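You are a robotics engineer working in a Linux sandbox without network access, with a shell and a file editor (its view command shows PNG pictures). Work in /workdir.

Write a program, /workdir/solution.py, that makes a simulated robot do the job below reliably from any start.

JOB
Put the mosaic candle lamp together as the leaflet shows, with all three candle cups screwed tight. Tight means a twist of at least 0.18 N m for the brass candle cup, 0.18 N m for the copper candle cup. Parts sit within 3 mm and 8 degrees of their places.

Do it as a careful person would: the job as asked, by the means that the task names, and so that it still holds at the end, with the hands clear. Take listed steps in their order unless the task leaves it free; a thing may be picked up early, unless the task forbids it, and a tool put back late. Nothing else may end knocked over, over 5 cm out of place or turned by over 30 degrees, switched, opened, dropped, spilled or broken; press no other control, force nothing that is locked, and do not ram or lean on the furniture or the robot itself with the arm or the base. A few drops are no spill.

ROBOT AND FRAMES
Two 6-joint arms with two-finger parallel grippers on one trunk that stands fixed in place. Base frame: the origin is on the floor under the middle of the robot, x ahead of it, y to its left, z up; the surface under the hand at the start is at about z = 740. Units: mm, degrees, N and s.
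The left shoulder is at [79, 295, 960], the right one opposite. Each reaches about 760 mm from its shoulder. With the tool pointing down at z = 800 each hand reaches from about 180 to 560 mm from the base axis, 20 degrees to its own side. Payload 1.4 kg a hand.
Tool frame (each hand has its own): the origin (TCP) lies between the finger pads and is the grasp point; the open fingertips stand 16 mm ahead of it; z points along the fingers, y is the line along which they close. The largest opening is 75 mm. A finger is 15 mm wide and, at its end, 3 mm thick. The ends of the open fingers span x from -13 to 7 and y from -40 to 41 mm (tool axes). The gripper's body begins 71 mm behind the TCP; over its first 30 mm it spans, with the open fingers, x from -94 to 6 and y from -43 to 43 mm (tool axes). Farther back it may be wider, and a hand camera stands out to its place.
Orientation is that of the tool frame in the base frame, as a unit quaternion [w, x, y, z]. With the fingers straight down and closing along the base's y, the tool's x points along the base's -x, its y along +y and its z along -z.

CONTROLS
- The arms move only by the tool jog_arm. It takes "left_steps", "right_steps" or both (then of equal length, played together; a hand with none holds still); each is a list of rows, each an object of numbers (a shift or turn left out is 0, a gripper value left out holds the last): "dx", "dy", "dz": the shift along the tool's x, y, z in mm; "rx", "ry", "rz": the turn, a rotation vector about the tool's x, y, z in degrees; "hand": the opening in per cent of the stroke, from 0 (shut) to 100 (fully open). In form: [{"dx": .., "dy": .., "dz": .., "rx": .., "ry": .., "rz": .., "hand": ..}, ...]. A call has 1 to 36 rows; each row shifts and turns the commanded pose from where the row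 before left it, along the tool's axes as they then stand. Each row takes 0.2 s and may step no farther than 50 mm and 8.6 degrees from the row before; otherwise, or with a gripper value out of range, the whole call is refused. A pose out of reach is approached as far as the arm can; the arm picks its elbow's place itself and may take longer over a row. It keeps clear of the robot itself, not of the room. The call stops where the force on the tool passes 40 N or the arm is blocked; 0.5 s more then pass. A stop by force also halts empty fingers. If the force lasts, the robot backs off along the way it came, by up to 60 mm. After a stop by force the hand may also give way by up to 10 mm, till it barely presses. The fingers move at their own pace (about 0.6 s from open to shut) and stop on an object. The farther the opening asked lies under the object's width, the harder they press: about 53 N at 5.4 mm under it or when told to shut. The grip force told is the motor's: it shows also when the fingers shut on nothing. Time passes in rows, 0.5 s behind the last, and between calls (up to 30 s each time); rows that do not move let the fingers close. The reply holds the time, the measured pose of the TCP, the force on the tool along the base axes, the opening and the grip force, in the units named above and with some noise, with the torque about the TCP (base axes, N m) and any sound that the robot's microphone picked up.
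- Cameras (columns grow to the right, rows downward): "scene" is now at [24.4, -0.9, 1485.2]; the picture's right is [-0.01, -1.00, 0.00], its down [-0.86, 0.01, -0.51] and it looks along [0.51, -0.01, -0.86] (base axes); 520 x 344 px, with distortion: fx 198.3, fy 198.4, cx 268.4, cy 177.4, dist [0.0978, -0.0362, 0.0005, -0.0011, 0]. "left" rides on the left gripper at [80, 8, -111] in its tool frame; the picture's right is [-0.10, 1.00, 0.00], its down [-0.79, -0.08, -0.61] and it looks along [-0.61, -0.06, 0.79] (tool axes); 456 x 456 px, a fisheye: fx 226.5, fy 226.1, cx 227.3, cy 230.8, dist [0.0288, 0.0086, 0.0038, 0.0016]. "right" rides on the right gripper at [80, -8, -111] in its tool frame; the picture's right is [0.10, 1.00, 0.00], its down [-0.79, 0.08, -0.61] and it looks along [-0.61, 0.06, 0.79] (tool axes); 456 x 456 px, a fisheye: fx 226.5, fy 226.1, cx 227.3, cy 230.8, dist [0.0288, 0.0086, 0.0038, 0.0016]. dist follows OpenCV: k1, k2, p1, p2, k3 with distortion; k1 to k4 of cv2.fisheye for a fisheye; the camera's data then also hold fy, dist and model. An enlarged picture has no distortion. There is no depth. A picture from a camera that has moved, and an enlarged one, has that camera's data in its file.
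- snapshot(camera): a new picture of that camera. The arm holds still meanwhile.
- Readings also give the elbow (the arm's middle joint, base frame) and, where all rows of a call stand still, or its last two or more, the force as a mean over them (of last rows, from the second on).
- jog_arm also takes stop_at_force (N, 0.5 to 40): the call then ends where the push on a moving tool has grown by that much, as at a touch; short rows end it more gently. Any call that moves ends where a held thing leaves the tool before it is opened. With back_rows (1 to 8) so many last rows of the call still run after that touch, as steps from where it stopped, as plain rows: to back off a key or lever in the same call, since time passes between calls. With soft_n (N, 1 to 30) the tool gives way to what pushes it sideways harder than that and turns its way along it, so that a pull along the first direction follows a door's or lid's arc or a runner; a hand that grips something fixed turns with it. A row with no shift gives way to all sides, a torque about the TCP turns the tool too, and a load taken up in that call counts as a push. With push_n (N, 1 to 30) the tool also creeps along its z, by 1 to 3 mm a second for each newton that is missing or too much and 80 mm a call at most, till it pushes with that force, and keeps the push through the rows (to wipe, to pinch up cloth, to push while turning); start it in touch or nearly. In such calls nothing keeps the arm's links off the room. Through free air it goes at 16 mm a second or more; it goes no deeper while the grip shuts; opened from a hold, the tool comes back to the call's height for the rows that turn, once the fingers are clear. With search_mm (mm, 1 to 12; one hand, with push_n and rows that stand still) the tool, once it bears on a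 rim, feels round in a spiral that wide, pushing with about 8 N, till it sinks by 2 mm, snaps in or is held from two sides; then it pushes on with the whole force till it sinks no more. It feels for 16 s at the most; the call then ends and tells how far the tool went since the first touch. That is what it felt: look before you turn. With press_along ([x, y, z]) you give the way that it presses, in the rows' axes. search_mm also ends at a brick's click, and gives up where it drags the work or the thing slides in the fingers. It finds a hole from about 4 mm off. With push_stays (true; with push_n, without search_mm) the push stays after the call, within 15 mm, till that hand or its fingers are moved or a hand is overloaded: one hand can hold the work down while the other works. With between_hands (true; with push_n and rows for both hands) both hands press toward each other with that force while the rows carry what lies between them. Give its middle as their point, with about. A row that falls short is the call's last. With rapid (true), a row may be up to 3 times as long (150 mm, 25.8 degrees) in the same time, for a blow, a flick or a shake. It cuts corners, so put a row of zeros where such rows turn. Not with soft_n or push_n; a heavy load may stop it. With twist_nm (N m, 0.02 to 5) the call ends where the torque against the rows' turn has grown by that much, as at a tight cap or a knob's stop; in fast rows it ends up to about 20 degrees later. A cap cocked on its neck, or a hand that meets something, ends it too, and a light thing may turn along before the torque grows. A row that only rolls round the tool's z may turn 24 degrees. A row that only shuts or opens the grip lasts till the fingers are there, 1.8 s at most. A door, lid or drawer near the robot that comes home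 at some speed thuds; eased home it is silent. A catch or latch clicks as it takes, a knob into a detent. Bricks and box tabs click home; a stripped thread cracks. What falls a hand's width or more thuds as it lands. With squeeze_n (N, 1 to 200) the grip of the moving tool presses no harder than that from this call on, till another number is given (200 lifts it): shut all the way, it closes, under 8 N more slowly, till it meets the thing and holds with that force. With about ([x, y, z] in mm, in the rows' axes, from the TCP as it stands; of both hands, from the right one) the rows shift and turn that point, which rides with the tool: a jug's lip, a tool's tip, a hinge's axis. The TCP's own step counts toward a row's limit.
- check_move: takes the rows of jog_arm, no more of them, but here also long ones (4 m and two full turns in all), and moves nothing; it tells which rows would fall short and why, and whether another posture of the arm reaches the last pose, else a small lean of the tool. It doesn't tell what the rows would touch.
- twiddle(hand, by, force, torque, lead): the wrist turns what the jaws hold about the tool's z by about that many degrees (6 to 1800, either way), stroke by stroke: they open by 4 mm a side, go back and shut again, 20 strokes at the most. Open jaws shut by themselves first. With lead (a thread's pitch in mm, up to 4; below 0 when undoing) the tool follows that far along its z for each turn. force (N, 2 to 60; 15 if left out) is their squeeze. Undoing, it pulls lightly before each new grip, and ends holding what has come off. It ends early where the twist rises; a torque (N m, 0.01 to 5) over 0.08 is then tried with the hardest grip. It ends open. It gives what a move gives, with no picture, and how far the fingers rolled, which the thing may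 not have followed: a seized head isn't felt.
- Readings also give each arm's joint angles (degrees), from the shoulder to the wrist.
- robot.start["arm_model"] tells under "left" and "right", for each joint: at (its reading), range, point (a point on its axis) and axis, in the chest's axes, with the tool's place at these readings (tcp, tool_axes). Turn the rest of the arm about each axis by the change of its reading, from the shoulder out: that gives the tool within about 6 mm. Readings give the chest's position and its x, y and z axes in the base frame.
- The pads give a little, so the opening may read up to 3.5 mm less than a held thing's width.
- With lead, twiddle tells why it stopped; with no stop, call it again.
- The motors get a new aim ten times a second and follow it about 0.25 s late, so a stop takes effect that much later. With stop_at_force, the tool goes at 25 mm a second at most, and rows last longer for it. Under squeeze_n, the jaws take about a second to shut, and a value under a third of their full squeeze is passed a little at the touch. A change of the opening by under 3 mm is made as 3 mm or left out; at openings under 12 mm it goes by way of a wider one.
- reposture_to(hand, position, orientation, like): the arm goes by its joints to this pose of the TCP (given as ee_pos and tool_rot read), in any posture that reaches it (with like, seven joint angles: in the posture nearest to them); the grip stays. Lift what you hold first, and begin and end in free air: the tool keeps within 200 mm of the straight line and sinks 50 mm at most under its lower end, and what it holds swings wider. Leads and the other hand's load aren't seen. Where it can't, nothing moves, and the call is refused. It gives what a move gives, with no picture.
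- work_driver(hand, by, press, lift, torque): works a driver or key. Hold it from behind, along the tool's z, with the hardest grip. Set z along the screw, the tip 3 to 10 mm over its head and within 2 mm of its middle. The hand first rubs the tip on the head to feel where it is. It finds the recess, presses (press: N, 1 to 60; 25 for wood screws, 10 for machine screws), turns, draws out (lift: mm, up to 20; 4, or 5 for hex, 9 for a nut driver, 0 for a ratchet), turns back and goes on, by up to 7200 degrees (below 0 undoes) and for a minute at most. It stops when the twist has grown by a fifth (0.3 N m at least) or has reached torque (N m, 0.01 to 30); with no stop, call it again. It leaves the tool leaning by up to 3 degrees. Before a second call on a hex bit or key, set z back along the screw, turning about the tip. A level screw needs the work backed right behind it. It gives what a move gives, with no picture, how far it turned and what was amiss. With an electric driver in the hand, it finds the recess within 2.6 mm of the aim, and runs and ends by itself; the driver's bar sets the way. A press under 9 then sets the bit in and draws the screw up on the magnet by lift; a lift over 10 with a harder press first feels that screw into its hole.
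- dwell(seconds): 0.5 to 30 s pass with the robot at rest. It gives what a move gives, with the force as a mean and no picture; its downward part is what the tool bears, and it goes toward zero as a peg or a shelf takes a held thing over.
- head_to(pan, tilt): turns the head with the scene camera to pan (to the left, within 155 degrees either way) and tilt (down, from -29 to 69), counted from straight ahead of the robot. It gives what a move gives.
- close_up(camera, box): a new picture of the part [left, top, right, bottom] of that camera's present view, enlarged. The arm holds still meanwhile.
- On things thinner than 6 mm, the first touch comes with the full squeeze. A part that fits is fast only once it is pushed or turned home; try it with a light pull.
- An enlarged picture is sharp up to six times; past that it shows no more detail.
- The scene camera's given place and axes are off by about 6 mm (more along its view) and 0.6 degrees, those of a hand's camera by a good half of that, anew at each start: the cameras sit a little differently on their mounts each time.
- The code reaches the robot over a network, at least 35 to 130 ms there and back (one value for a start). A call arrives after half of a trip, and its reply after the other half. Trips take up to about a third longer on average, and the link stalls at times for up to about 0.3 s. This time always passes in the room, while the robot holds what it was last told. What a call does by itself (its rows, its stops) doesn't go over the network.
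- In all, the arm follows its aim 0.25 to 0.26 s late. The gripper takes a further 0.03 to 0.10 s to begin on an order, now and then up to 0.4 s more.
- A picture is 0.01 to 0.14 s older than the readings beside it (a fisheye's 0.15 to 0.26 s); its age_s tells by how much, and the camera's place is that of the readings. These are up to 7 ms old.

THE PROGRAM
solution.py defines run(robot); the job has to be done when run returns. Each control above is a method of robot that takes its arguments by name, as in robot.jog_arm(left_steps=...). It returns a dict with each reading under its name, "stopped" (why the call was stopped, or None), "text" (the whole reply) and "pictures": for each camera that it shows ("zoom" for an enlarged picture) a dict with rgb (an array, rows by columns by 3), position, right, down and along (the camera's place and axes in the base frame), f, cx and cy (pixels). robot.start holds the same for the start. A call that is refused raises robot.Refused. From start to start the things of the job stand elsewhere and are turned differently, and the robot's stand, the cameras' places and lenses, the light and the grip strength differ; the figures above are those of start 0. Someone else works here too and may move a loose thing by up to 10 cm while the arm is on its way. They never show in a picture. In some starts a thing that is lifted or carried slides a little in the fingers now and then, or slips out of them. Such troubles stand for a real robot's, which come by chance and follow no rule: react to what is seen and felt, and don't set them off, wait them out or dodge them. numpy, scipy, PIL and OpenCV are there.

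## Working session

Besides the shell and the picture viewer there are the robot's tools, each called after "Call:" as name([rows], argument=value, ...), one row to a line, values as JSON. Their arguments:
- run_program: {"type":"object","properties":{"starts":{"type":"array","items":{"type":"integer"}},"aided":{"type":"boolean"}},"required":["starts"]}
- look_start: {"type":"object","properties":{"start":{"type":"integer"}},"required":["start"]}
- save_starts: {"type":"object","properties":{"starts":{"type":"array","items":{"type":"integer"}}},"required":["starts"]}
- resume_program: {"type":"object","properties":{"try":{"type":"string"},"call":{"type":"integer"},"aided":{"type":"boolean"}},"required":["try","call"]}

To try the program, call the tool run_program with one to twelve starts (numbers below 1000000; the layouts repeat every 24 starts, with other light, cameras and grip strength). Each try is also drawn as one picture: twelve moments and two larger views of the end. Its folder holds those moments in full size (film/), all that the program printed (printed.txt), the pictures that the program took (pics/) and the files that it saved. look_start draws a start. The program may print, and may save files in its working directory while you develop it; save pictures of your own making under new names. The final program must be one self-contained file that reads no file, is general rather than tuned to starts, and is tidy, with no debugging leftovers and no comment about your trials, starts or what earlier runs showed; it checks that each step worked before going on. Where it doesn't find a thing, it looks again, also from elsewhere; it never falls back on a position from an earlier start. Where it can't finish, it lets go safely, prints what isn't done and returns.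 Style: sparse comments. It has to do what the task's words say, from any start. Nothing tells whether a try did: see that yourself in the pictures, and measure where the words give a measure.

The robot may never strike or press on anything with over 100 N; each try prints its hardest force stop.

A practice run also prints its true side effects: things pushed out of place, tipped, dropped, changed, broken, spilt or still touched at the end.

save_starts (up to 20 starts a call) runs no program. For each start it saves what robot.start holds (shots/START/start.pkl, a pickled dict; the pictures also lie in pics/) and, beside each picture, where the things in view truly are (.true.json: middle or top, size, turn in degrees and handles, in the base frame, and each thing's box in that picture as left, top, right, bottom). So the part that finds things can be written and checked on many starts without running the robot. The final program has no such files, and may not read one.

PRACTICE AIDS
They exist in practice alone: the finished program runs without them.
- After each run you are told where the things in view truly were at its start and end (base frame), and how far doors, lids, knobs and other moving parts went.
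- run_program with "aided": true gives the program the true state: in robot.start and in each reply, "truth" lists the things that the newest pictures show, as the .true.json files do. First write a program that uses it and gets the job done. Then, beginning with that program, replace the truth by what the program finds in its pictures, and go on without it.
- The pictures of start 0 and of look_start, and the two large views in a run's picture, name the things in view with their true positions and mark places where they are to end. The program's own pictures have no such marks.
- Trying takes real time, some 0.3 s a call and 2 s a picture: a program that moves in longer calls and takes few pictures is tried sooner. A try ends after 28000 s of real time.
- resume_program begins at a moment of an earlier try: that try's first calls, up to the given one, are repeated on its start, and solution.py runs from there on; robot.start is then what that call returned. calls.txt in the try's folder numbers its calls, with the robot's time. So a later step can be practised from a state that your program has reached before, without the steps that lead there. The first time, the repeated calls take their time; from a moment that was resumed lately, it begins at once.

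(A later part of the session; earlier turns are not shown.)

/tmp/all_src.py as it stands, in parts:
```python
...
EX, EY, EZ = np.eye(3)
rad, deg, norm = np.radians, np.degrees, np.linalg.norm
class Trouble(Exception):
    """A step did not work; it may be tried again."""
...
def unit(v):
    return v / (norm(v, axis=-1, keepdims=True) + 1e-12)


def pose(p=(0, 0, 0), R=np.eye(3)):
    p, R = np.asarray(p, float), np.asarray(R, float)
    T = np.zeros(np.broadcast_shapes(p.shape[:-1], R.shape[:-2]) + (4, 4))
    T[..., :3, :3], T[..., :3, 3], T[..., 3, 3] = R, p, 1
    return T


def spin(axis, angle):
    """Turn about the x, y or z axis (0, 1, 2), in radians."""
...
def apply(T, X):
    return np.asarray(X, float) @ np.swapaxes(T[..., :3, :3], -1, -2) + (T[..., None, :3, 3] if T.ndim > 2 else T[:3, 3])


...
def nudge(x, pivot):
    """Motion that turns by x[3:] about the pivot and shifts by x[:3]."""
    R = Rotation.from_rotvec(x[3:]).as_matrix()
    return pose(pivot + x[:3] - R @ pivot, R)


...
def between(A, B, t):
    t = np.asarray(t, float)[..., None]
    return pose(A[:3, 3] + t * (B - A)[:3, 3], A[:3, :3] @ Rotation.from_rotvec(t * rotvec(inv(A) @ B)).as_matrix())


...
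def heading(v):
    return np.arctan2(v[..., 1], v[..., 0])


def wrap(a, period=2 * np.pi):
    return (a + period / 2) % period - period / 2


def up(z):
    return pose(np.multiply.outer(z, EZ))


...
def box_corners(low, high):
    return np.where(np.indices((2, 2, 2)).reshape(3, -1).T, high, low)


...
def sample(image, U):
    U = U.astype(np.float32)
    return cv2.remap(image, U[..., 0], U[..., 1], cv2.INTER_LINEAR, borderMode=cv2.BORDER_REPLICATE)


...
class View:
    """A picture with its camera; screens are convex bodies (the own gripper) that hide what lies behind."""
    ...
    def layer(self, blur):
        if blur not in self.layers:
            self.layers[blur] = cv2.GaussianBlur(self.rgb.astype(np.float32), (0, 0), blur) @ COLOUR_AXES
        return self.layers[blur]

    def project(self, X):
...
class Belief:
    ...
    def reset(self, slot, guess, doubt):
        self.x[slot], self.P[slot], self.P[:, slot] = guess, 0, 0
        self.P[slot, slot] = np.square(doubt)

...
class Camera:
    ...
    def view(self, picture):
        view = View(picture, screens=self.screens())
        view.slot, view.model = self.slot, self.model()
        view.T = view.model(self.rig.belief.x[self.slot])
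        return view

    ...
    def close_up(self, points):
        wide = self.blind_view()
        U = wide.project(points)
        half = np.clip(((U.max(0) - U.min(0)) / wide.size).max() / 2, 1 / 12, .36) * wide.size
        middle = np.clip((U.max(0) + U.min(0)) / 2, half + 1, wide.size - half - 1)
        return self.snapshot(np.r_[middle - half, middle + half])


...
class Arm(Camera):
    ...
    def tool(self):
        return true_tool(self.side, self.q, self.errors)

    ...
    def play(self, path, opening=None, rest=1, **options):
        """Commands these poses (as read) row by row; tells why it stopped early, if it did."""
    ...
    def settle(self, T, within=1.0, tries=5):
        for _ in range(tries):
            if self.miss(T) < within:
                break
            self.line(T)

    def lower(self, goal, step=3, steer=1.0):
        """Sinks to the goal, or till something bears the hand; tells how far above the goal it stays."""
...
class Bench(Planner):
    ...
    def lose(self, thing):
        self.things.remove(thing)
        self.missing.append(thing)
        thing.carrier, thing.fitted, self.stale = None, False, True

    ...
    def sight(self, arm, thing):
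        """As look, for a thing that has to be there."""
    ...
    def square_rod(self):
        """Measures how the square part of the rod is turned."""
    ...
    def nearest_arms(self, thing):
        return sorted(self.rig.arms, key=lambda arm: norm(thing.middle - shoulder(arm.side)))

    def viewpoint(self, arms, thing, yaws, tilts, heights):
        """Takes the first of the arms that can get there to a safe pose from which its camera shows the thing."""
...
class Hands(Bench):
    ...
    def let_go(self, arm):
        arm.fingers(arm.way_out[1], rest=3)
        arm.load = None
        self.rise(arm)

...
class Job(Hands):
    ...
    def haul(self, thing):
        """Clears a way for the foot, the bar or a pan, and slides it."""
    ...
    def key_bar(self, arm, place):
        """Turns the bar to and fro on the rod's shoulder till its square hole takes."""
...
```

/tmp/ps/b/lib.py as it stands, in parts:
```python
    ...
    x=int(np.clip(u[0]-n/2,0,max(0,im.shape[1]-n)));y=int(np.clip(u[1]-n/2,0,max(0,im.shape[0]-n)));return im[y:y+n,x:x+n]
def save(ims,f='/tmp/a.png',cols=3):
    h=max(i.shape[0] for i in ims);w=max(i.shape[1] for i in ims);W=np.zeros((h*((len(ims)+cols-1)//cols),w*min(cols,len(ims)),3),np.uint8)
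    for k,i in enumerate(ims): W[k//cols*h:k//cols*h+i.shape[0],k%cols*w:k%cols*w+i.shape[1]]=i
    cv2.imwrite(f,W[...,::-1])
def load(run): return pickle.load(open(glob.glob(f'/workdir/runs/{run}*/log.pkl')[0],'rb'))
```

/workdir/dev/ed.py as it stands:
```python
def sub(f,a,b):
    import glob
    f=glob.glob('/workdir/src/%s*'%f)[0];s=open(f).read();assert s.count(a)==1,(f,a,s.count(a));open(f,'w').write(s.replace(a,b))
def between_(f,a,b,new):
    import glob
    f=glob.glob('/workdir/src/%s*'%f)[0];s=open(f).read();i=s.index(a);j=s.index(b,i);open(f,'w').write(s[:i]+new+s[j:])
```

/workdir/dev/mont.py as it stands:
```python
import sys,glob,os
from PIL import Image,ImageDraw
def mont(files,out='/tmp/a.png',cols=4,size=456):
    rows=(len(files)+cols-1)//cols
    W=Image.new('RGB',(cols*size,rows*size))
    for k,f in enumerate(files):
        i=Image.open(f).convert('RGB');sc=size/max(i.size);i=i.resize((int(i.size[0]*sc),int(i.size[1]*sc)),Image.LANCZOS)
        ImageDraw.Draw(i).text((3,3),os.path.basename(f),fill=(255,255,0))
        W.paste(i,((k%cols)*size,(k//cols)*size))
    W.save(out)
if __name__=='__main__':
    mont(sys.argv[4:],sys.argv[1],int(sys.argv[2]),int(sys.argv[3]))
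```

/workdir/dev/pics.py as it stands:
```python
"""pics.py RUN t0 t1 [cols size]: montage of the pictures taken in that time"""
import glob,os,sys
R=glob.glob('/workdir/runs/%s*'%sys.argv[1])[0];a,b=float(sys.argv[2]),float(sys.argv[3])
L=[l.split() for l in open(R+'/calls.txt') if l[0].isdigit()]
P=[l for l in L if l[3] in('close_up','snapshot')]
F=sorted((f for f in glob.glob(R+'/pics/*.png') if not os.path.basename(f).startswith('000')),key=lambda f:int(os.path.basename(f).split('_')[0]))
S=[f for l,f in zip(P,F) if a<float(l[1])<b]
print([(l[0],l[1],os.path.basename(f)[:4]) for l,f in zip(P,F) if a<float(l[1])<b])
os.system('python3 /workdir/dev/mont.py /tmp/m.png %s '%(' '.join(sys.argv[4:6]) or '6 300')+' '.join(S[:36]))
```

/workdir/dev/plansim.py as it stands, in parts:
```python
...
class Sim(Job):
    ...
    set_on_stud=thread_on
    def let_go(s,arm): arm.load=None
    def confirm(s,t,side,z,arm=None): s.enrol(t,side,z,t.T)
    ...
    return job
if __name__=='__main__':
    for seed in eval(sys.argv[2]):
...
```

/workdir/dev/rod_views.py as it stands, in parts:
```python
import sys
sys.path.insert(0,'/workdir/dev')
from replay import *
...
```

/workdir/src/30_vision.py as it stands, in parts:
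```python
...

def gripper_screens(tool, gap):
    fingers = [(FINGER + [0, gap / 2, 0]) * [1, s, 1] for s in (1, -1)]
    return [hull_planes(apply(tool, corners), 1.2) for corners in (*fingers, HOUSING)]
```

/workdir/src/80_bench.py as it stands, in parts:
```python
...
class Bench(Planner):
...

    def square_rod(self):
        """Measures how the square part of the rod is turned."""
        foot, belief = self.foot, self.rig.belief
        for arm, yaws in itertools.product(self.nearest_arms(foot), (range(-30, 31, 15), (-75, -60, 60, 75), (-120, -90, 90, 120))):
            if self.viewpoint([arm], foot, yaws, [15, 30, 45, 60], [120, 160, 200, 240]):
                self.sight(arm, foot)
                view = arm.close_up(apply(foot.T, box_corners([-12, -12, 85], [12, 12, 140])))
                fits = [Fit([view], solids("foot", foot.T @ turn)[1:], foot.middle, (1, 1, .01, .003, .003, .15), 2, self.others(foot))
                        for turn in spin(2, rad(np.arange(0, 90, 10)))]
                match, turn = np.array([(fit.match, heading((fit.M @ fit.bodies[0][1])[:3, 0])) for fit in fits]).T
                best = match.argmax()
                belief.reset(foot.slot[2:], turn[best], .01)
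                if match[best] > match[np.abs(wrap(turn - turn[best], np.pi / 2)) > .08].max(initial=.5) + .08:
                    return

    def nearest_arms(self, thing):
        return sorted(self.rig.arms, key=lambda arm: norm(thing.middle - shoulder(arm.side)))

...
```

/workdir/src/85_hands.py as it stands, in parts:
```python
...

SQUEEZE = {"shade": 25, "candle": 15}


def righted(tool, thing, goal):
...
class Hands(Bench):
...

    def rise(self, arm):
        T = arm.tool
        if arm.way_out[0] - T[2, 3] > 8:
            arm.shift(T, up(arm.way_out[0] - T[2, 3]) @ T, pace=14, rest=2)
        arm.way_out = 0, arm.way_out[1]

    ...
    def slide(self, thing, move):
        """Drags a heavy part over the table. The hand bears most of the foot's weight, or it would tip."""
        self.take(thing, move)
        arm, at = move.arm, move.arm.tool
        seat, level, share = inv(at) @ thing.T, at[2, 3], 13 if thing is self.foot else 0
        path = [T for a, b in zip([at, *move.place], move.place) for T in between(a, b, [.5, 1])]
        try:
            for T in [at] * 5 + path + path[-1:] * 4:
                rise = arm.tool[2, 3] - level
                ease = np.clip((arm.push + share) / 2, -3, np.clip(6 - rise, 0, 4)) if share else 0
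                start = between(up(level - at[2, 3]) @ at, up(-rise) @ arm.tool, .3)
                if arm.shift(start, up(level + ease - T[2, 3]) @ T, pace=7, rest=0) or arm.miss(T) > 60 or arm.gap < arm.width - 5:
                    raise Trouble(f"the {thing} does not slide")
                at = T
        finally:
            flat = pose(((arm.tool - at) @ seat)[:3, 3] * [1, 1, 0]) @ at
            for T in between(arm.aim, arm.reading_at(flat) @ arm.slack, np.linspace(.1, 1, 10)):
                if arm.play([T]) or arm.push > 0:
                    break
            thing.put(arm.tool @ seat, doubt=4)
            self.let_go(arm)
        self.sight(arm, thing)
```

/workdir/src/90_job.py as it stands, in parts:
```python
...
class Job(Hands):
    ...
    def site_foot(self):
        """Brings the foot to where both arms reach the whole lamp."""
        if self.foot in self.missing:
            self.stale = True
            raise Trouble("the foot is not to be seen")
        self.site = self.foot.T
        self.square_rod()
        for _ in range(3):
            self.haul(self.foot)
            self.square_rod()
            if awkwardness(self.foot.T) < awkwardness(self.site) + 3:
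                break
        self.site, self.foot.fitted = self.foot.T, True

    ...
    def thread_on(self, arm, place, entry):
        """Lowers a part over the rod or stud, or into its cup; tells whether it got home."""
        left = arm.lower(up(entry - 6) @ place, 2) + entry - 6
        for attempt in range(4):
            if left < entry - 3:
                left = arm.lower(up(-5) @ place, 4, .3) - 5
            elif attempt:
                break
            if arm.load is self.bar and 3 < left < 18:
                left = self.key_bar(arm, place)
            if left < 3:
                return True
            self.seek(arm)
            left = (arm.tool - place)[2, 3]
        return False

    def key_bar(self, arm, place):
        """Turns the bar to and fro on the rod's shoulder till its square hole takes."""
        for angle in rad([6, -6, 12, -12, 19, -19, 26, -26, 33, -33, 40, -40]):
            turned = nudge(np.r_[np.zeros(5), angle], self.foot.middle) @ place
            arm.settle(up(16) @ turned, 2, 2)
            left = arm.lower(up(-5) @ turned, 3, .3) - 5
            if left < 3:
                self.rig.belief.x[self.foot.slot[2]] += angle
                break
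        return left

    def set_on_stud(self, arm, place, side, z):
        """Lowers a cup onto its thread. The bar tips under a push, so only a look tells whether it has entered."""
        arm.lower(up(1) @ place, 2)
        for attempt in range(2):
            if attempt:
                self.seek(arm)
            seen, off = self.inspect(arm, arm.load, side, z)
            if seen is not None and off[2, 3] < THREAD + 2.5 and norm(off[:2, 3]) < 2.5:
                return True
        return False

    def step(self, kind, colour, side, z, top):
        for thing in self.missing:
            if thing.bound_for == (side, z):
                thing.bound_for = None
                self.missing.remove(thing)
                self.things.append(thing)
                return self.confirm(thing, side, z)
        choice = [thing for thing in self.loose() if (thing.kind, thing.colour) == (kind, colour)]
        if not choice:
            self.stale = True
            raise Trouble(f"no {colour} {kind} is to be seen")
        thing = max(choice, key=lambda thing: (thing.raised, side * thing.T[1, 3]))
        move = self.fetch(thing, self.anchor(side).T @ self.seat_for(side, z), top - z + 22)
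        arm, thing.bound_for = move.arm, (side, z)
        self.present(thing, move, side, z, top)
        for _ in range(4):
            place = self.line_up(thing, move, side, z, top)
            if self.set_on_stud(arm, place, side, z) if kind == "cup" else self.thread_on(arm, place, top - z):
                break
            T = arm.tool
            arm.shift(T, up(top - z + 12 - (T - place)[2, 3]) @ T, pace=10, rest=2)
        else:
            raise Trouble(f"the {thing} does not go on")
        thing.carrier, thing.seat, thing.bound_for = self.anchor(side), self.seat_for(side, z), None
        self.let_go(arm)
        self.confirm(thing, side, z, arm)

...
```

```bash
cd /workdir && cat > dev/rod_eval.py <<'EOF'
import sys;sys.path.insert(0,'/workdir/dev')
from lib import *
D=[d for f in sorted(glob.glob('/workdir/rod/*.pkl')) for d in pickle.load(open(f,'rb'))]
def view_of(d):
    v=View(d['picture'],screens=d['screens']);v.T=d['T'];return v
def strip(v,foot,z0=70,z1=150):
    """Picture of the rod, straightened: columns are mm across, rows mm up."""
    side=unit(np.cross(EZ,v.eye-foot[:3,3]))
    X=foot[:3,3]+np.arange(-9,9,.1)[None,:,None]*side+np.arange(z1,z0,-.3)[:,None,None]*EZ
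    return sample(v.rgb,v.project(X))
if __name__=='__main__':
    ims=[];last=None
    for d in D:
        if 'jaws' in d: last=d;continue
        v=view_of(d);t=d['truth'];az=deg(heading(v.eye-d['foot'][:3,3]))
        rel=deg(wrap(rad(t['yaw']-az),np.pi/2)) if t else np.nan
        if last is not None and last['run']==d['run'] and last['group']==d['group']:
            print(d['run'],'gap %.1f'%last['gap'],'truth-jaws %.0f'%deg(wrap(rad(t['yaw'])-heading(last['jaws'][:3,1]),np.pi/2)),'truth-belief %.0f'%deg(wrap(rad(t['yaw'])-heading(last['foot'][:3,0]),np.pi/2)));last=None
        im=strip(v,d['foot']);im=np.clip(im*(110/np.median(im)),0,255).astype(np.uint8)
        cv2.putText(im,'%s %d'%(d['run'][2:].replace('_start',':'),d['group']),(2,14),0,.45,(255,255,0),1);cv2.putText(im,'%.0f'%rel,(2,260),0,.5,(255,255,0),1);ims.append(im)
    save(ims[:50],'/tmp/a.png',10);print(len(ims))
EOF
python3 dev/rod_eval.py
```

```text
027_start2 gap 7.8 truth-jaws 1 truth-belief 0
027_start4 gap 7.7 truth-jaws -1 truth-belief -1
027_start5 gap 7.8 truth-jaws -1 truth-belief -0
027_start6 gap 8.0 truth-jaws -1 truth-belief -0
027_start7 gap 7.7 truth-jaws 0 truth-belief 10
027_start8 gap 7.8 truth-jaws 1 truth-belief -19
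028_start0 gap 7.8 truth-jaws -1 truth-belief -1
028_start1 gap 7.8 truth-jaws -0 truth-belief -0
028_start10 gap 7.9 truth-jaws -3 truth-belief -3
028_start11 gap 7.8 truth-jaws 1 truth-belief 1
028_start12 gap 7.8 truth-jaws 3 truth-belief 12
028_start13 gap 7.8 truth-jaws 2 truth-belief 2
028_start6 gap 8.0 truth-jaws 4 truth-belief 4
028_start9 gap 7.9 truth-jaws 1 truth-belief 1
029_start14 gap 7.8 truth-jaws 1 truth-belief 1
029_start15 gap 7.7 truth-jaws 1 truth-belief 0
029_start16 gap 8.2 truth-jaws 4 truth-belief 5
029_start17 gap 7.8 truth-jaws 1 truth-belief 1
029_start18 gap 7.9 truth-jaws -4 truth-belief -3
029_start19 gap 7.9 truth-jaws -1 truth-belief 9
029_start27 gap 8.0 truth-jaws 3 truth-belief 3
029_start34 gap 8.1 truth-jaws 4 truth-belief 4
72
```

View /tmp/a.png

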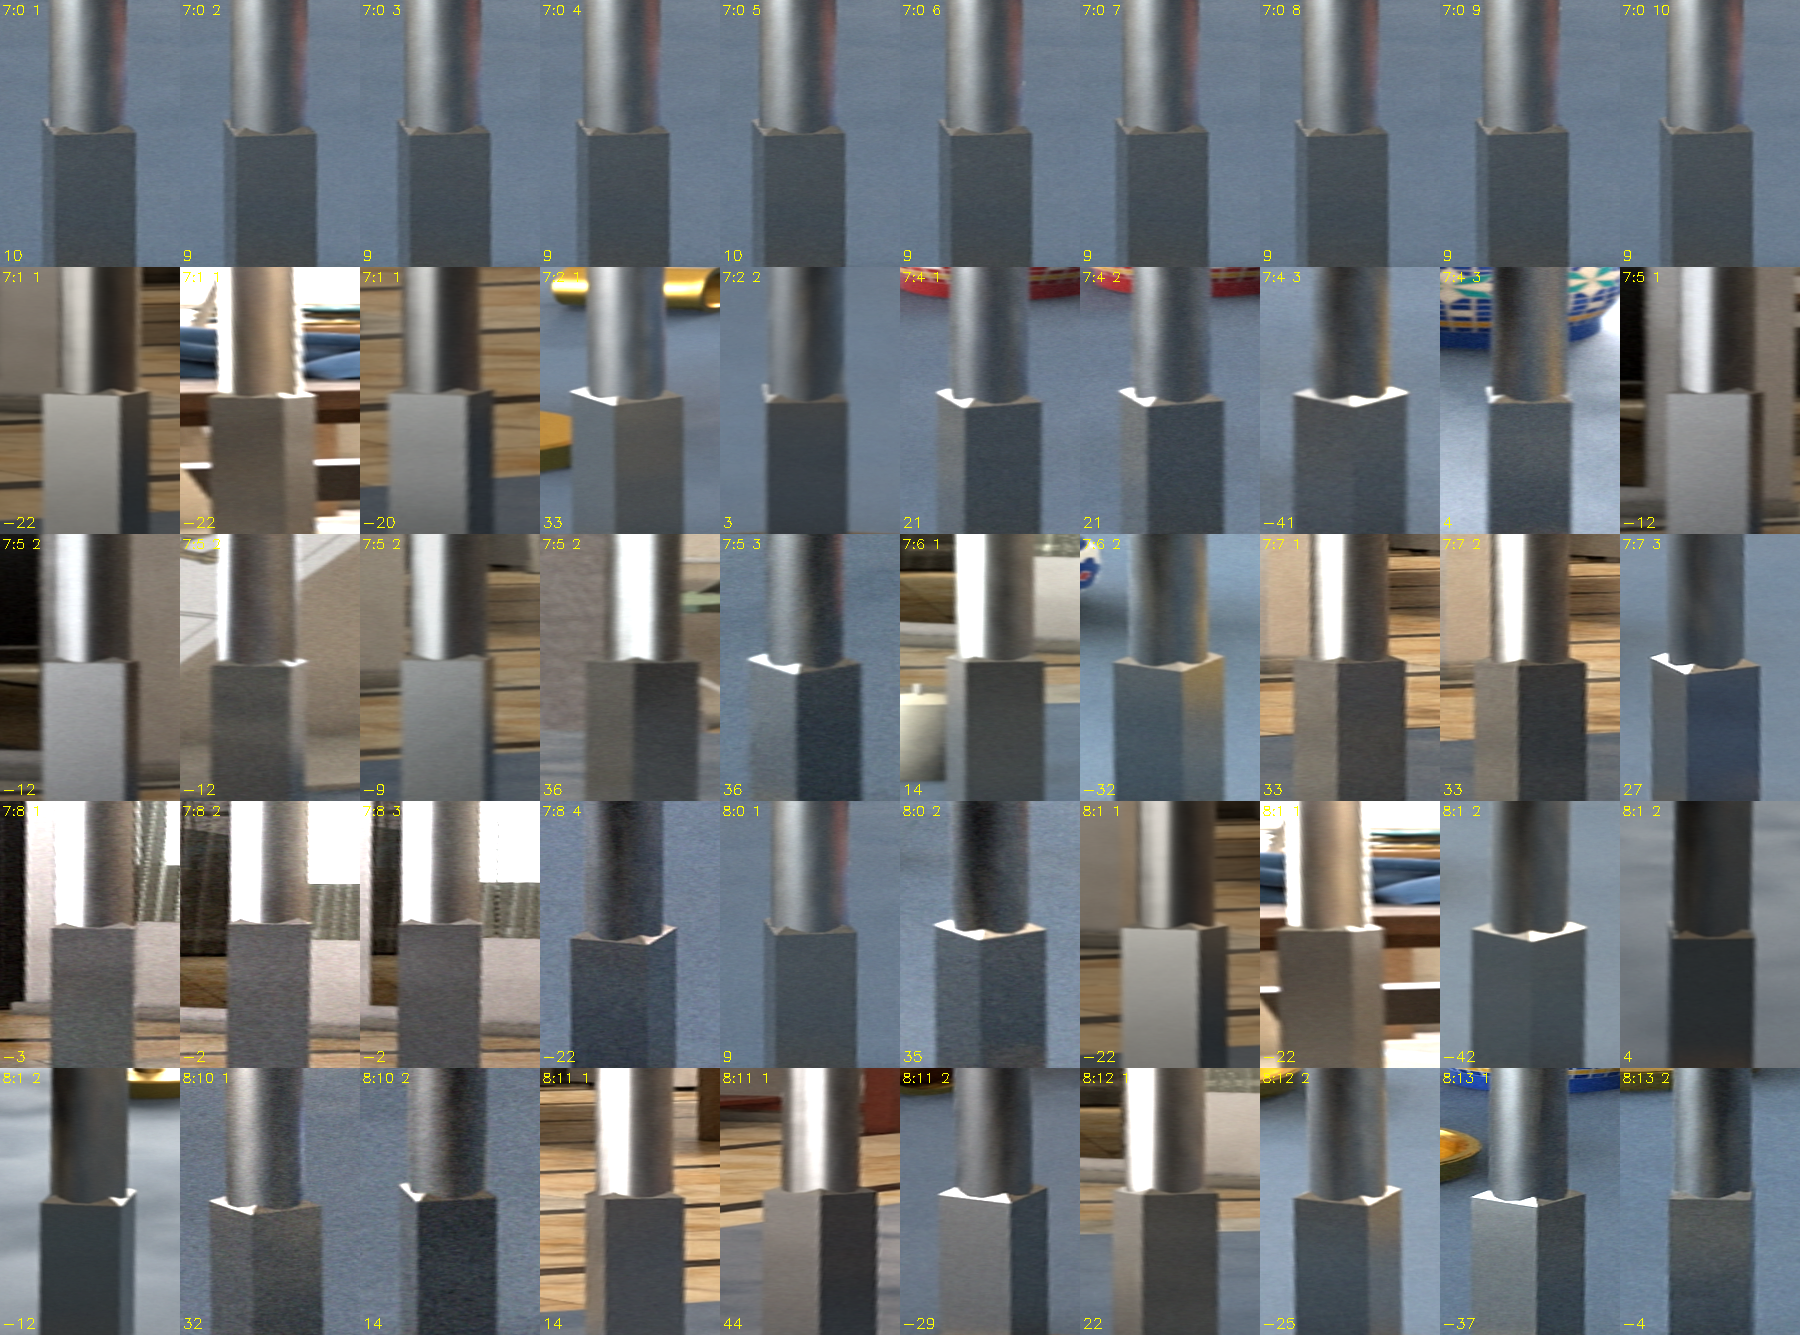

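```bash
cd /workdir && cat > /tmp/t.py <<'EOF'
import sys;sys.path.insert(0,'/workdir/dev')
from rod_eval import *
TURN=rad(np.arange(90))
def rod_scores(view,centre,cap):
    frame=pose(centre)@spin(2,heading(view.eye-centre))
    u=np.arange(-9,9,.1)
    def edges(z):
        X=np.stack(np.broadcast_arrays(0,u[:,None],np.linspace(z,z+24,40)),-1)
        strip=sample(view.layer(1.2),view.project(apply(frame,X))).mean(1)
        e=norm(np.gradient(strip,axis=0),axis=1)/(strip[:,2].mean()+10)
        return e/(e+cap)
    square,round_=edges(84),edges(120)
    angles=wrap(TURN-heading(frame[:3,0])+np.pi/4,np.pi/2)[:,None]+[-np.pi/2,0,np.pi/2]
    y=5.66*np.sin(angles)/(1-5.66*np.cos(angles)/norm((view.eye-centre)[:2]))
    w=np.ones_like(y);w[:,1]=np.clip(np.diff(y).min(1)/.7,0,1)*W
    return np.max([(w*np.interp(y+c,u,square)).sum(1)+np.interp(c+np.array([-3.9,3.9]),u,round_).sum()*R for c in np.arange(-1.5,1.55,.1)],0)
V=[(d,view_of(d)) for d in D if 'jaws' not in d and d['truth']]
for cap in (.01,.02,.04):
  for W,R in((.5,.5),(1,.5),(1,1),(.7,0)):
    out=[]
    for d,v in V:
        s=rod_scores(v,d['foot'][:3,3],cap);k=s.argmax();far=np.abs(wrap(TURN-TURN[k],np.pi/2))>rad(6)
        out.append((deg(wrap(TURN[k]-rad(d['truth']['yaw']),np.pi/2)),s[k]-s[far].max(),d['run']))
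    e=np.array([o[0] for o in out]);m=np.array([o[1] for o in out])
    print(cap,W,R,'sd %.1f'%e[abs(e)<5].std(),'bad',[(round(a),round(float(b),2),c) for a,b,c in out if abs(a)>=4],'margins',np.percentile(m,[10,30,50]))
EOF
python3 /tmp/t.py; grep -n "" runs/030_start20/calls.txt | sed -n 55,62p; python3 dev/pics.py 030_start20 100 260 8 220
```

```text
0.01 0.5 0.5 sd 1.4 bad [(-4, 0.08, '027_start8'), (-4, 0.13, '028_start1'), (-10, 0.01, '028_start1'), (6, 0.02, '028_start9')] margins [0.07 0.1  0.14]
0.01 1 0.5 sd 1.5 bad [(-4, 0.17, '027_start8'), (-4, 0.14, '027_start8'), (-5, 0.21, '028_start1'), (-10, 0.03, '028_start1'), (6, 0.04, '028_start9')] margins [0.11 0.15 0.19]
0.01 1 1 sd 1.5 bad [(-4, 0.2, '027_start8'), (-4, 0.17, '027_start8'), (-5, 0.21, '028_start1'), (-10, 0.05, '028_start1'), (6, 0.05, '028_start9')] margins [0.11 0.15 0.22]
0.01 0.7 0 sd 1.3 bad [(28, 0.05, '027_start5'), (18, 0.02, '027_start5'), (23, 0.02, '027_start8'), (-4, 0.09, '027_start8'), (-4, 0.04, '027_start8'), (-4, 0.16, '028_start1'), (4, 0.1, '028_start1'), (-10, 0.0, '028_start1'), (6, 0.02, '028_start9'), (-18, 0.04, '029_start15')] margins [0.04 0.09 0.15]
0.02 0.5 0.5 sd 1.5 bad [(-4, 0.09, '027_start8'), (-5, 0.12, '028_start1'), (-9, 0.02, '028_start1'), (5, 0.02, '028_start9')] margins [0.08 0.12 0.17]
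0.02 1 0.5 sd 1.4 bad [(-4, 0.2, '027_start8'), (-5, 0.19, '028_start1'), (-10, 0.02, '028_start1'), (6, 0.03, '028_start9')] margins [0.11 0.19 0.23]
0.02 1 1 sd 1.5 bad [(-4, 0.07, '027_start1'), (-4, 0.24, '027_start8'), (-5, 0.19, '028_start1'), (-10, 0.05, '028_start1'), (6, 0.04, '028_start9')] margins [0.14 0.21 0.26]
0.02 0.7 0 sd 1.3 bad [(28, 0.07, '027_start5'), (18, 0.03, '027_start5'), (23, 0.04, '027_start8'), (-4, 0.08, '027_start8'), (-5, 0.15, '028_start1'), (4, 0.07, '028_start1'), (6, 0.01, '028_start9'), (-18, 0.06, '029_start15')] margins [0.06 0.11 0.16]
0.04 0.5 0.5 sd 1.4 bad [(-5, 0.08, '028_start1'), (-9, 0.03, '028_start1'), (4, 0.02, '028_start9')] margins [0.07 0.12 0.16]
0.04 1 0.5 sd 1.5 bad [(-4, 0.2, '027_start8'), (-5, 0.14, '028_start1'), (-9, 0.04, '028_start1'), (5, 0.02, '028_start9')] margins [0.08 0.2  0.23]
0.04 1 1 sd 1.6 bad [(-4, 0.02, '027_start1'), (-4, 0.25, '027_start8'), (-5, 0.14, '028_start1'), (-9, 0.07, '028_start1'), (5, 0.04, '028_start9')] margins [0.14 0.21 0.26]
0.04 0.7 0 sd 1.4 bad [(28, 0.08, '027_start5'), (17, 0.04, '027_start5'), (23, 0.06, '027_start8'), (-5, 0.1, '028_start1'), (4, 0.03, '028_start1'), (5, 0.01, '028_start9'), (-18, 0.05, '029_start15')] margins [0.05 0.12 0.17]
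55:55 110.3 s close_up
56:56 110.5 s snapshot
57:57 112.0 s jog_arm
58:58 112.1 s close_up
59:59 113.8 s jog_arm
60:60 113.8 s close_up
61:61 115.1 s jog_arm
62:62 116.3 s jog_arm
[('55', '110.3', '069_'), ('56', '110.5', '070_'), ('58', '112.1', '072_'), ('60', '113.8', '074_'), ('66', '121.8', '081_'), ('67', '121.9', '082_'), ('68', '123.1', '083_'), ('69', '123.2', '085_'), ('81', '142.3', '099_'), ('82', '142.3', '100_'), ('83', '142.4', '101_'), ('84', '142.5', '102_'), ('85', '142.6', '103_'), ('86', '142.6', '104_'), ('87', '142.7', '105_'), ('89', '149.9', '108_'), ('90', '150.0', '109_'), ('93', '168.2', '113_'), ('94', '168.4', '114_'), ('96', '170.4', '117_'), ('98', '171.8', '119_'), ('104', '180.2', '126_'), ('106', '184.8', '128_'), ('107', '185.1', '129_'), ('110', '188.0', '132_'), ('126', '206.3', '150_'), ('130', '225.7', '155_'), ('131', '225.9', '156_'), ('133', '227.8', '158_'), ('135', '229.1', '160_'), ('141', '237.6', '167_'), ('143', '241.3', '169_'), ('144', '241.6', '170_'), ('147', '244.6', '174_'), ('158', '258.1', '186_')]
```

View /tmp/m.png

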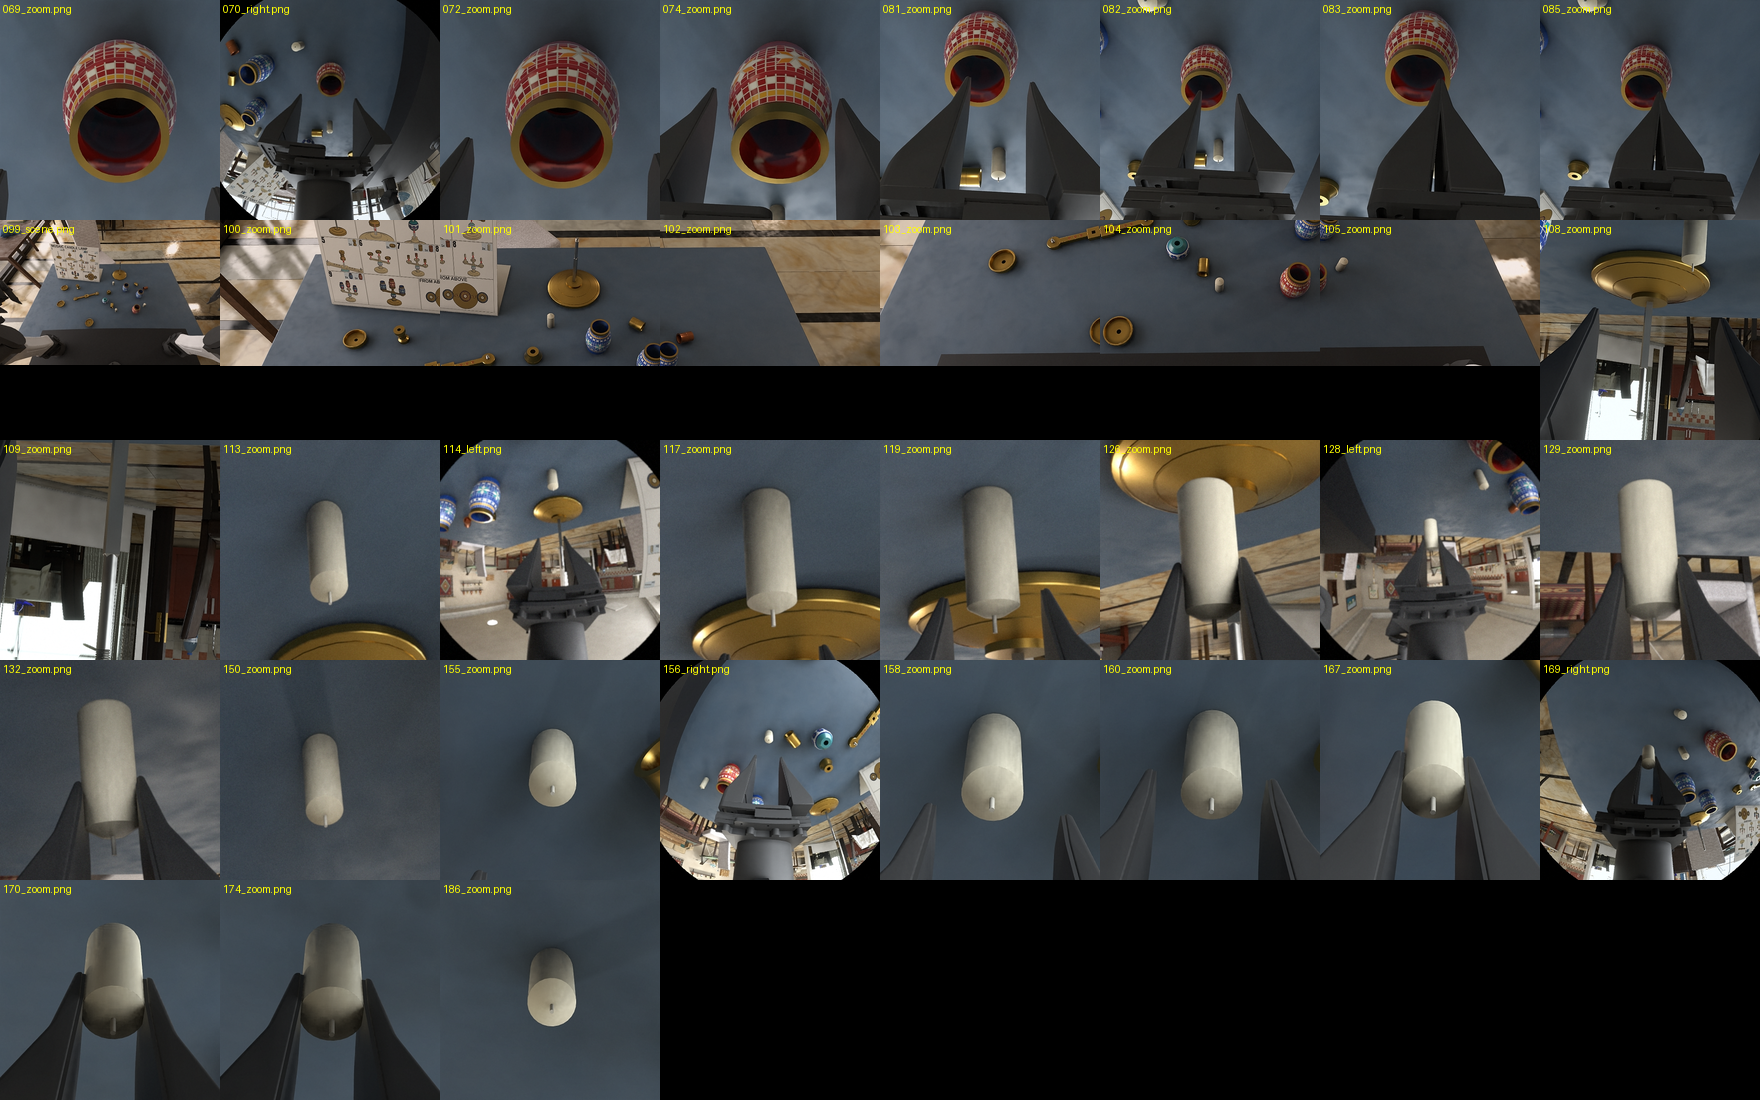

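```bash
cd /workdir && cat > /tmp/t.py <<'EOF'
import sys;sys.path.insert(0,'/workdir/dev')
from lib import *
F=[]
for f in glob.glob('/workdir/runs/02[89]_*/log.pkl'):
    L=pickle.load(open(f,'rb'))
    for (n0,a0,r0),(n,a,r) in zip(L,L[1:]):
        for h in('left','right'):
            if n=='jog_arm' and h+'_steps' in a and r[h+'_grip_force']>5 and r[h+'_finger_gap']>12 and h+'_ee_pos' in r0:
                d=np.array(r[h+'_ee_pos'])-r0[h+'_ee_pos']
                if d[2]>8 and norm(d[:2])<12: F.append((r[h+'_wrist_force'][2],r[h+'_finger_gap'],r0[h+'_ee_pos'][2]))
F=np.array(F);print(len(F),np.percentile(F[:,0],[0,1,5,50,95,100]));print(F[np.argsort(F[:,0])[:12]])
print('on lamp',np.percentile(F[F[:,2]>800,0],[0,5,50,100]),(F[:,2]>800).sum())
EOF
python3 /tmp/t.py
```

```text
358 [-4.5 -4.3 -3.5 -1.9 -0.8  0. ]
[[ -4.5  29.8 764. ]
 [ -4.5  29.8 758.8]
 [ -4.4  29.9 759.2]
 [ -4.3  29.8 759.1]
 [ -4.3  29.9 758.6]
 [ -4.2  29.9 758.2]
 [ -4.2  29.9 759.6]
 [ -4.2  29.8 765. ]
 [ -4.2  29.7 756.6]
 [ -4.1  30.  759.1]
 [ -4.1  29.9 757.3]
 [ -4.   29.8 760.7]]
on lamp [-3.7  -3.58 -2.5  -1.3 ] 2
```

```bash
cd /workdir && cat > /tmp/e.py <<'EOF'
import sys;sys.path.insert(0,'/workdir/dev')
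from ed import *
between_('80','    def square_rod(self):','    def nearest_arms','''    def square_rod(self, doubt=np.inf):
        """Measures how the square part of the rod is turned; doubt is how many degrees the belief may be off."""
        foot, offs = self.foot, np.arange(-45, 45)
        turns, scores = heading(foot.T[:3, 0]) + rad(offs), -(offs / doubt) ** 2 / 20
        for arm, yaws in itertools.product(self.nearest_arms(foot), (range(-30, 31, 15), (-75, -60, 60, 75), (-120, -90, 90, 120))):
            if self.viewpoint([arm], foot, yaws, [15, 30, 45, 60], [120, 160, 200, 240]):
                seen = self.sight(arm, foot)
                scores += rod_scores(arm.close_up(apply(seen, box_corners([-12, -12, 82], [12, 12, 146]))), seen[:3, 3], turns)
                best = scores.argmax()
                self.rig.belief.reset(foot.slot[2:], turns[best], .01)
                if scores[best] > scores[np.abs(wrap(offs - offs[best], 90)) > 6].max() + .15:
                    return

''')
sub('30','''def gripper_screens(tool, gap):''','''def rod_scores(view, base, turns):
    """How well each turn of the rod accounts for the upright edges of its square and its round part."""
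    toward, across = heading(view.eye - base), np.arange(-9, 9, .1)
    frame, edges = pose(base) @ spin(2, toward), []
    for z in (84, 120):
        X = np.stack(np.broadcast_arrays(0, across[:, None], np.linspace(z, z + 24, 40)), -1)
        strip = sample(view.layer(1.2), view.project(apply(frame, X))).mean(1)
        slope = norm(np.gradient(strip, axis=0), axis=1) / (strip[:, 2].mean() + 10)
        edges.append(slope / (slope + .02))
    corners = wrap(turns - toward + np.pi / 4, np.pi / 2)[:, None] + rad([-90, 0, 90])
    places = np.sin(corners) / (1 / np.hypot(4, 4) - np.cos(corners) / norm((view.eye - base)[:2]))
    weights = np.ones_like(places)
    weights[:, 1] = (np.diff(places).min(1) / .7).clip(0, 1)
    return np.max([(weights * np.interp(places + shift, across, edges[0])).sum(1) + np.interp([shift - 3.9, shift + 3.9], across, edges[1]).sum()
                   for shift in np.arange(-1.5, 1.55, .1)], 0)


def gripper_screens(tool, gap):''')
sub('85','''            thing.put(arm.tool @ seat, doubt=4)
''','''            T = arm.tool @ seat
            if thing is self.foot:
                # Jaws that are no wider open than the rod's square lie on its flats.
                T, self.keyed = T @ spin(2, wrap(heading(arm.tool[:3, 1]) - heading(T[:3, 0]), np.pi / 2)), arm.gap < 8.7
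            thing.put(T, doubt=4)
''')
sub('90','''            self.haul(self.foot)
            self.square_rod()
''','''            self.haul(self.foot)
            self.square_rod(4 if self.keyed else np.inf)
''')
between_('85','    def rise(self, arm):','    def let_go','''    def draw_up(self, arm, height):
        """Lifts the hand. A load that sticks to the lamp is lowered again and let go."""
        aim, count = arm.aim, int(height / 12) + 1 if arm.load and arm.load.raised else 1
        for _ in range(count):
            arm.shift(arm.tool, up(height / count) @ arm.tool, pace=14, rest=2)
            if arm.load and arm.load.raised and arm.push < -STUCK:
                arm.play(between(arm.aim, aim, np.linspace(0, 1, 9)), rest=2)
                self.lose(arm.load)
                self.let_go(arm)
                raise Trouble("a part sticks to the lamp")

    def rise(self, arm):
        height = arm.way_out[0] - arm.tool[2, 3]
        if height > 8:
            self.draw_up(arm, height)
        arm.way_out = 0, arm.way_out[1]

''')
sub('85','SQUEEZE = {"shade": 25, "candle": 15}\n','SQUEEZE = {"shade": 25, "candle": 15}\nSTUCK = 9  # N of pull: more than any one part weighs\n')
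sub('90','''            T = arm.tool
            arm.shift(T, up(top - z + 12 - (T - place)[2, 3]) @ T, pace=10, rest=2)
''','''            self.draw_up(arm, max(0, top - z + 12 - (arm.tool - place)[2, 3]))
''')
sub('90','''            if arm.load is self.bar and 3 < left < 18:
                left = self.key_bar(arm, place)
''','''            if arm.load is self.bar and 9 < left < 16:
                place, left = self.key_bar(arm, place, left)
''')
between_('90','    def key_bar(self','    def set_on_stud','''    def key_bar(self, arm, place, rest):
        """Turns the bar to and fro on the rod's shoulder till its square hole takes."""
        for angle in rad([6, -6, 12, -12, 18, -18, 24, -24, 0]):
            turned = nudge(np.r_[np.zeros(5), angle], self.foot.middle) @ place
            arm.settle(up(rest + 2) @ turned, 1.5, 3)
            left = arm.lower(up(-5) @ turned, 3, .3) - 5
            if left < rest - 3:
                self.rig.belief.x[self.foot.slot[2]] += angle
                break
        return turned, left

''')
EOF
python3 /tmp/e.py; grep -n "keyed\|slack\b\|\.width\b\|picked_at\|fumbles" src/*.py | cut -c1-170; grep -h "lower" runs/029_start1[4-7]/notes.txt | awk 'NF>24' | cut -c1-330 | head -12
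```

```text
src/70_plan.py:36:        self.T, self.width, self.cost, self.fitting = T, width, cost, fitting
src/70_plan.py:288:                if cost < best[0] and effort(arm, tools[1:-1:2], grip.width, fixed, [0]).max() < NEVER:
src/85_hands.py:77:        arm.slack = inv(arm.read) @ arm.aim
src/85_hands.py:79:        if not grip.width - 7 < arm.gap < grip.width + (9 if thing.lying else 3):
src/85_hands.py:82:        arm.width = arm.gap
src/85_hands.py:89:        arm.load, arm.picked_at, arm.fumbles = thing, arm.tool, 0
src/85_hands.py:131:        thing, arm.fumbles = arm.load, arm.fumbles + 1
src/85_hands.py:132:        move = arm.fumbles < 3 and self.in_hand(arm) and self.carry(thing)
src/85_hands.py:135:        self.hover(arm, up(110) @ arm.picked_at, min(arm.gap + 14, STROKE))
src/85_hands.py:136:        self.go(arm, up(50) @ arm.picked_at)
src/85_hands.py:137:        arm.lower(up(-4) @ arm.picked_at)
src/85_hands.py:152:                if arm.shift(start, up(level + ease - T[2, 3]) @ T, pace=7, rest=0) or arm.miss(T) > 60 or arm.gap < arm.width - 5:
src/85_hands.py:157:            for T in between(arm.aim, arm.reading_at(flat) @ arm.slack, np.linspace(.1, 1, 10)):
src/85_hands.py:163:                T, self.keyed = T @ spin(2, wrap(heading(arm.tool[:3, 1]) - heading(T[:3, 0]), np.pi / 2)), arm.gap < 8.7
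src/90_job.py:61:            self.square_rod(4 if self.keyed else np.inf)
  lower 139 2.0/0.1 2.0/0.7 2.0/2.8 2.0/1.0 2.0/1.9 2.0/0.8 2.0/2.7 2.0/1.7 2.0/2.7 2.0/1.0 2.0/3.7 left -0.9 miss [ 0.78 -1.14 -0.93 -0.15 -0.18 -0.18] F [-0.3, 0.6, -0.6]
  lower 159 9.0/8.5 9.0/8.9 9.0/9.2 9.0/9.2 9.0/9.3 9.0/7.8 9.0/9.4 9.0/9.6 9.0/8.9 9.0/9.4 9.0/9.0 7.9/7.7 6.0/5.8 4.5/5.4 4.0/3.4 4.0/4.8 4.0/4.9 4.0/0.9 4.0/0.8 -6.3/-1.1 left 7.1 miss [-1.76  0.39  7.12  0.71  0.24  0.46] F [1.7, -2.9, 2.8]
  lower 197 2.0/3.0 2.0/3.2 2.0/-0.3 2.0/1.0 2.0/2.1 2.0/1.0 2.0/3.9 2.0/0.5 2.0/1.7 2.0/1.4 left -0.2 miss [ 0.4  -0.33 -0.17 -0.01 -0.17 -0.17] F [-0.2, 0.0, 0.7]
  lower 215 9.0/9.3 9.0/8.1 9.0/10.9 9.0/7.9 9.0/9.1 9.0/8.5 9.0/8.7 9.0/9.3 8.5/7.7 6.6/7.5 4.7/5.1 4.0/4.1 4.0/4.0 4.0/4.0 4.0/3.9 4.0/2.2 3.5/0.5 -4.0/-0.7 left 3.7 miss [-0.99 -1.02  3.73 -0.52  0.74  0.09] F [-2.5, 3.2, 1.8]
  lower 332 2.0/-0.1 2.0/2.4 2.0/2.6 2.0/1.1 2.0/1.4 2.0/1.1 2.0/2.3 2.0/1.7 2.0/0.3 2.0/0.4 -3.1/-0.5 left 3.5 miss [-0.92  0.52  3.45  0.29  0.32  0.22] F [-2.2, -3.3, 0.3]
  lower 382 2.0/0.6 2.0/1.1 2.0/4.0 2.0/2.3 2.0/-0.1 2.0/0.5 2.0/3.7 2.0/1.0 2.0/3.0 2.0/1.5 left 0.4 miss [-0.34  0.25  0.44  0.07  0.01  0.12] F [1.2, -1.9, 0.9]
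  lower 394 9.0/9.0 9.0/8.2 8.3/5.9 6.8/7.1 5.0/5.3 4.0/5.5 4.0/3.2 4.0/4.0 4.0/3.3 4.0/2.7 4.0/1.1 -3.5/-0.8 left 3.9 miss [ 0.06 -0.52  3.88 -0.33 -0.01  0.1 ] F [-1.9, 3.5, 5.0]
  lower 432 2.0/0.8 2.0/0.6 2.0/0.6 2.0/2.1 2.0/1.8 2.0/2.3 2.0/2.7 2.0/1.9 2.0/1.8 2.0/1.3 2.0/2.2 left 0.1 miss [-0.03  0.04  0.15  0.08 -0.08  0.02] F [0.8, 0.5, 0.3]
  lower 483 2.0/1.8 2.0/2.4 2.0/-0.1 2.0/0.5 2.0/3.8 2.0/-0.1 2.0/1.2 2.0/1.9 2.0/1.3 2.0/1.1 2.0/6.4 left -2.5 miss [-1.08  1.37 -2.51  0.2   0.15  0.11] F [2.2, -2.9, 0.8]
  lower 535 2.0/3.0 2.0/4.8 2.0/1.6 2.0/1.2 2.0/1.1 2.0/0.6 2.0/1.7 2.0/1.4 2.0/2.4 left -0.9 miss [ 0.18 -0.52 -0.85  0.16 -0.07  0.07] F [0.1, -0.9, 0.7]
  lower 611 3.0/1.9 3.0/2.1 3.0/1.7 3.0/2.9 3.0/3.0 3.0/1.7 3.0/0.7 3.0/0.3 -5.4/-0.8 left 6.4 miss [-0.66  1.02  6.42 -0.01  0.68 -0.  ] F [-0.6, -1.0, 1.7]
  lower 650 2.0/4.4 2.0/0.8 2.0/3.4 2.0/1.3 2.0/1.0 2.0/2.5 2.0/1.7 2.0/1.4 2.0/2.1 2.0/1.0 2.0/0.5 2.0/1.7 left -0.7 miss [-0.5  -0.03 -0.73 -0.17  0.05 -0.07] F [-1.0, 1.6, 7.2]
```

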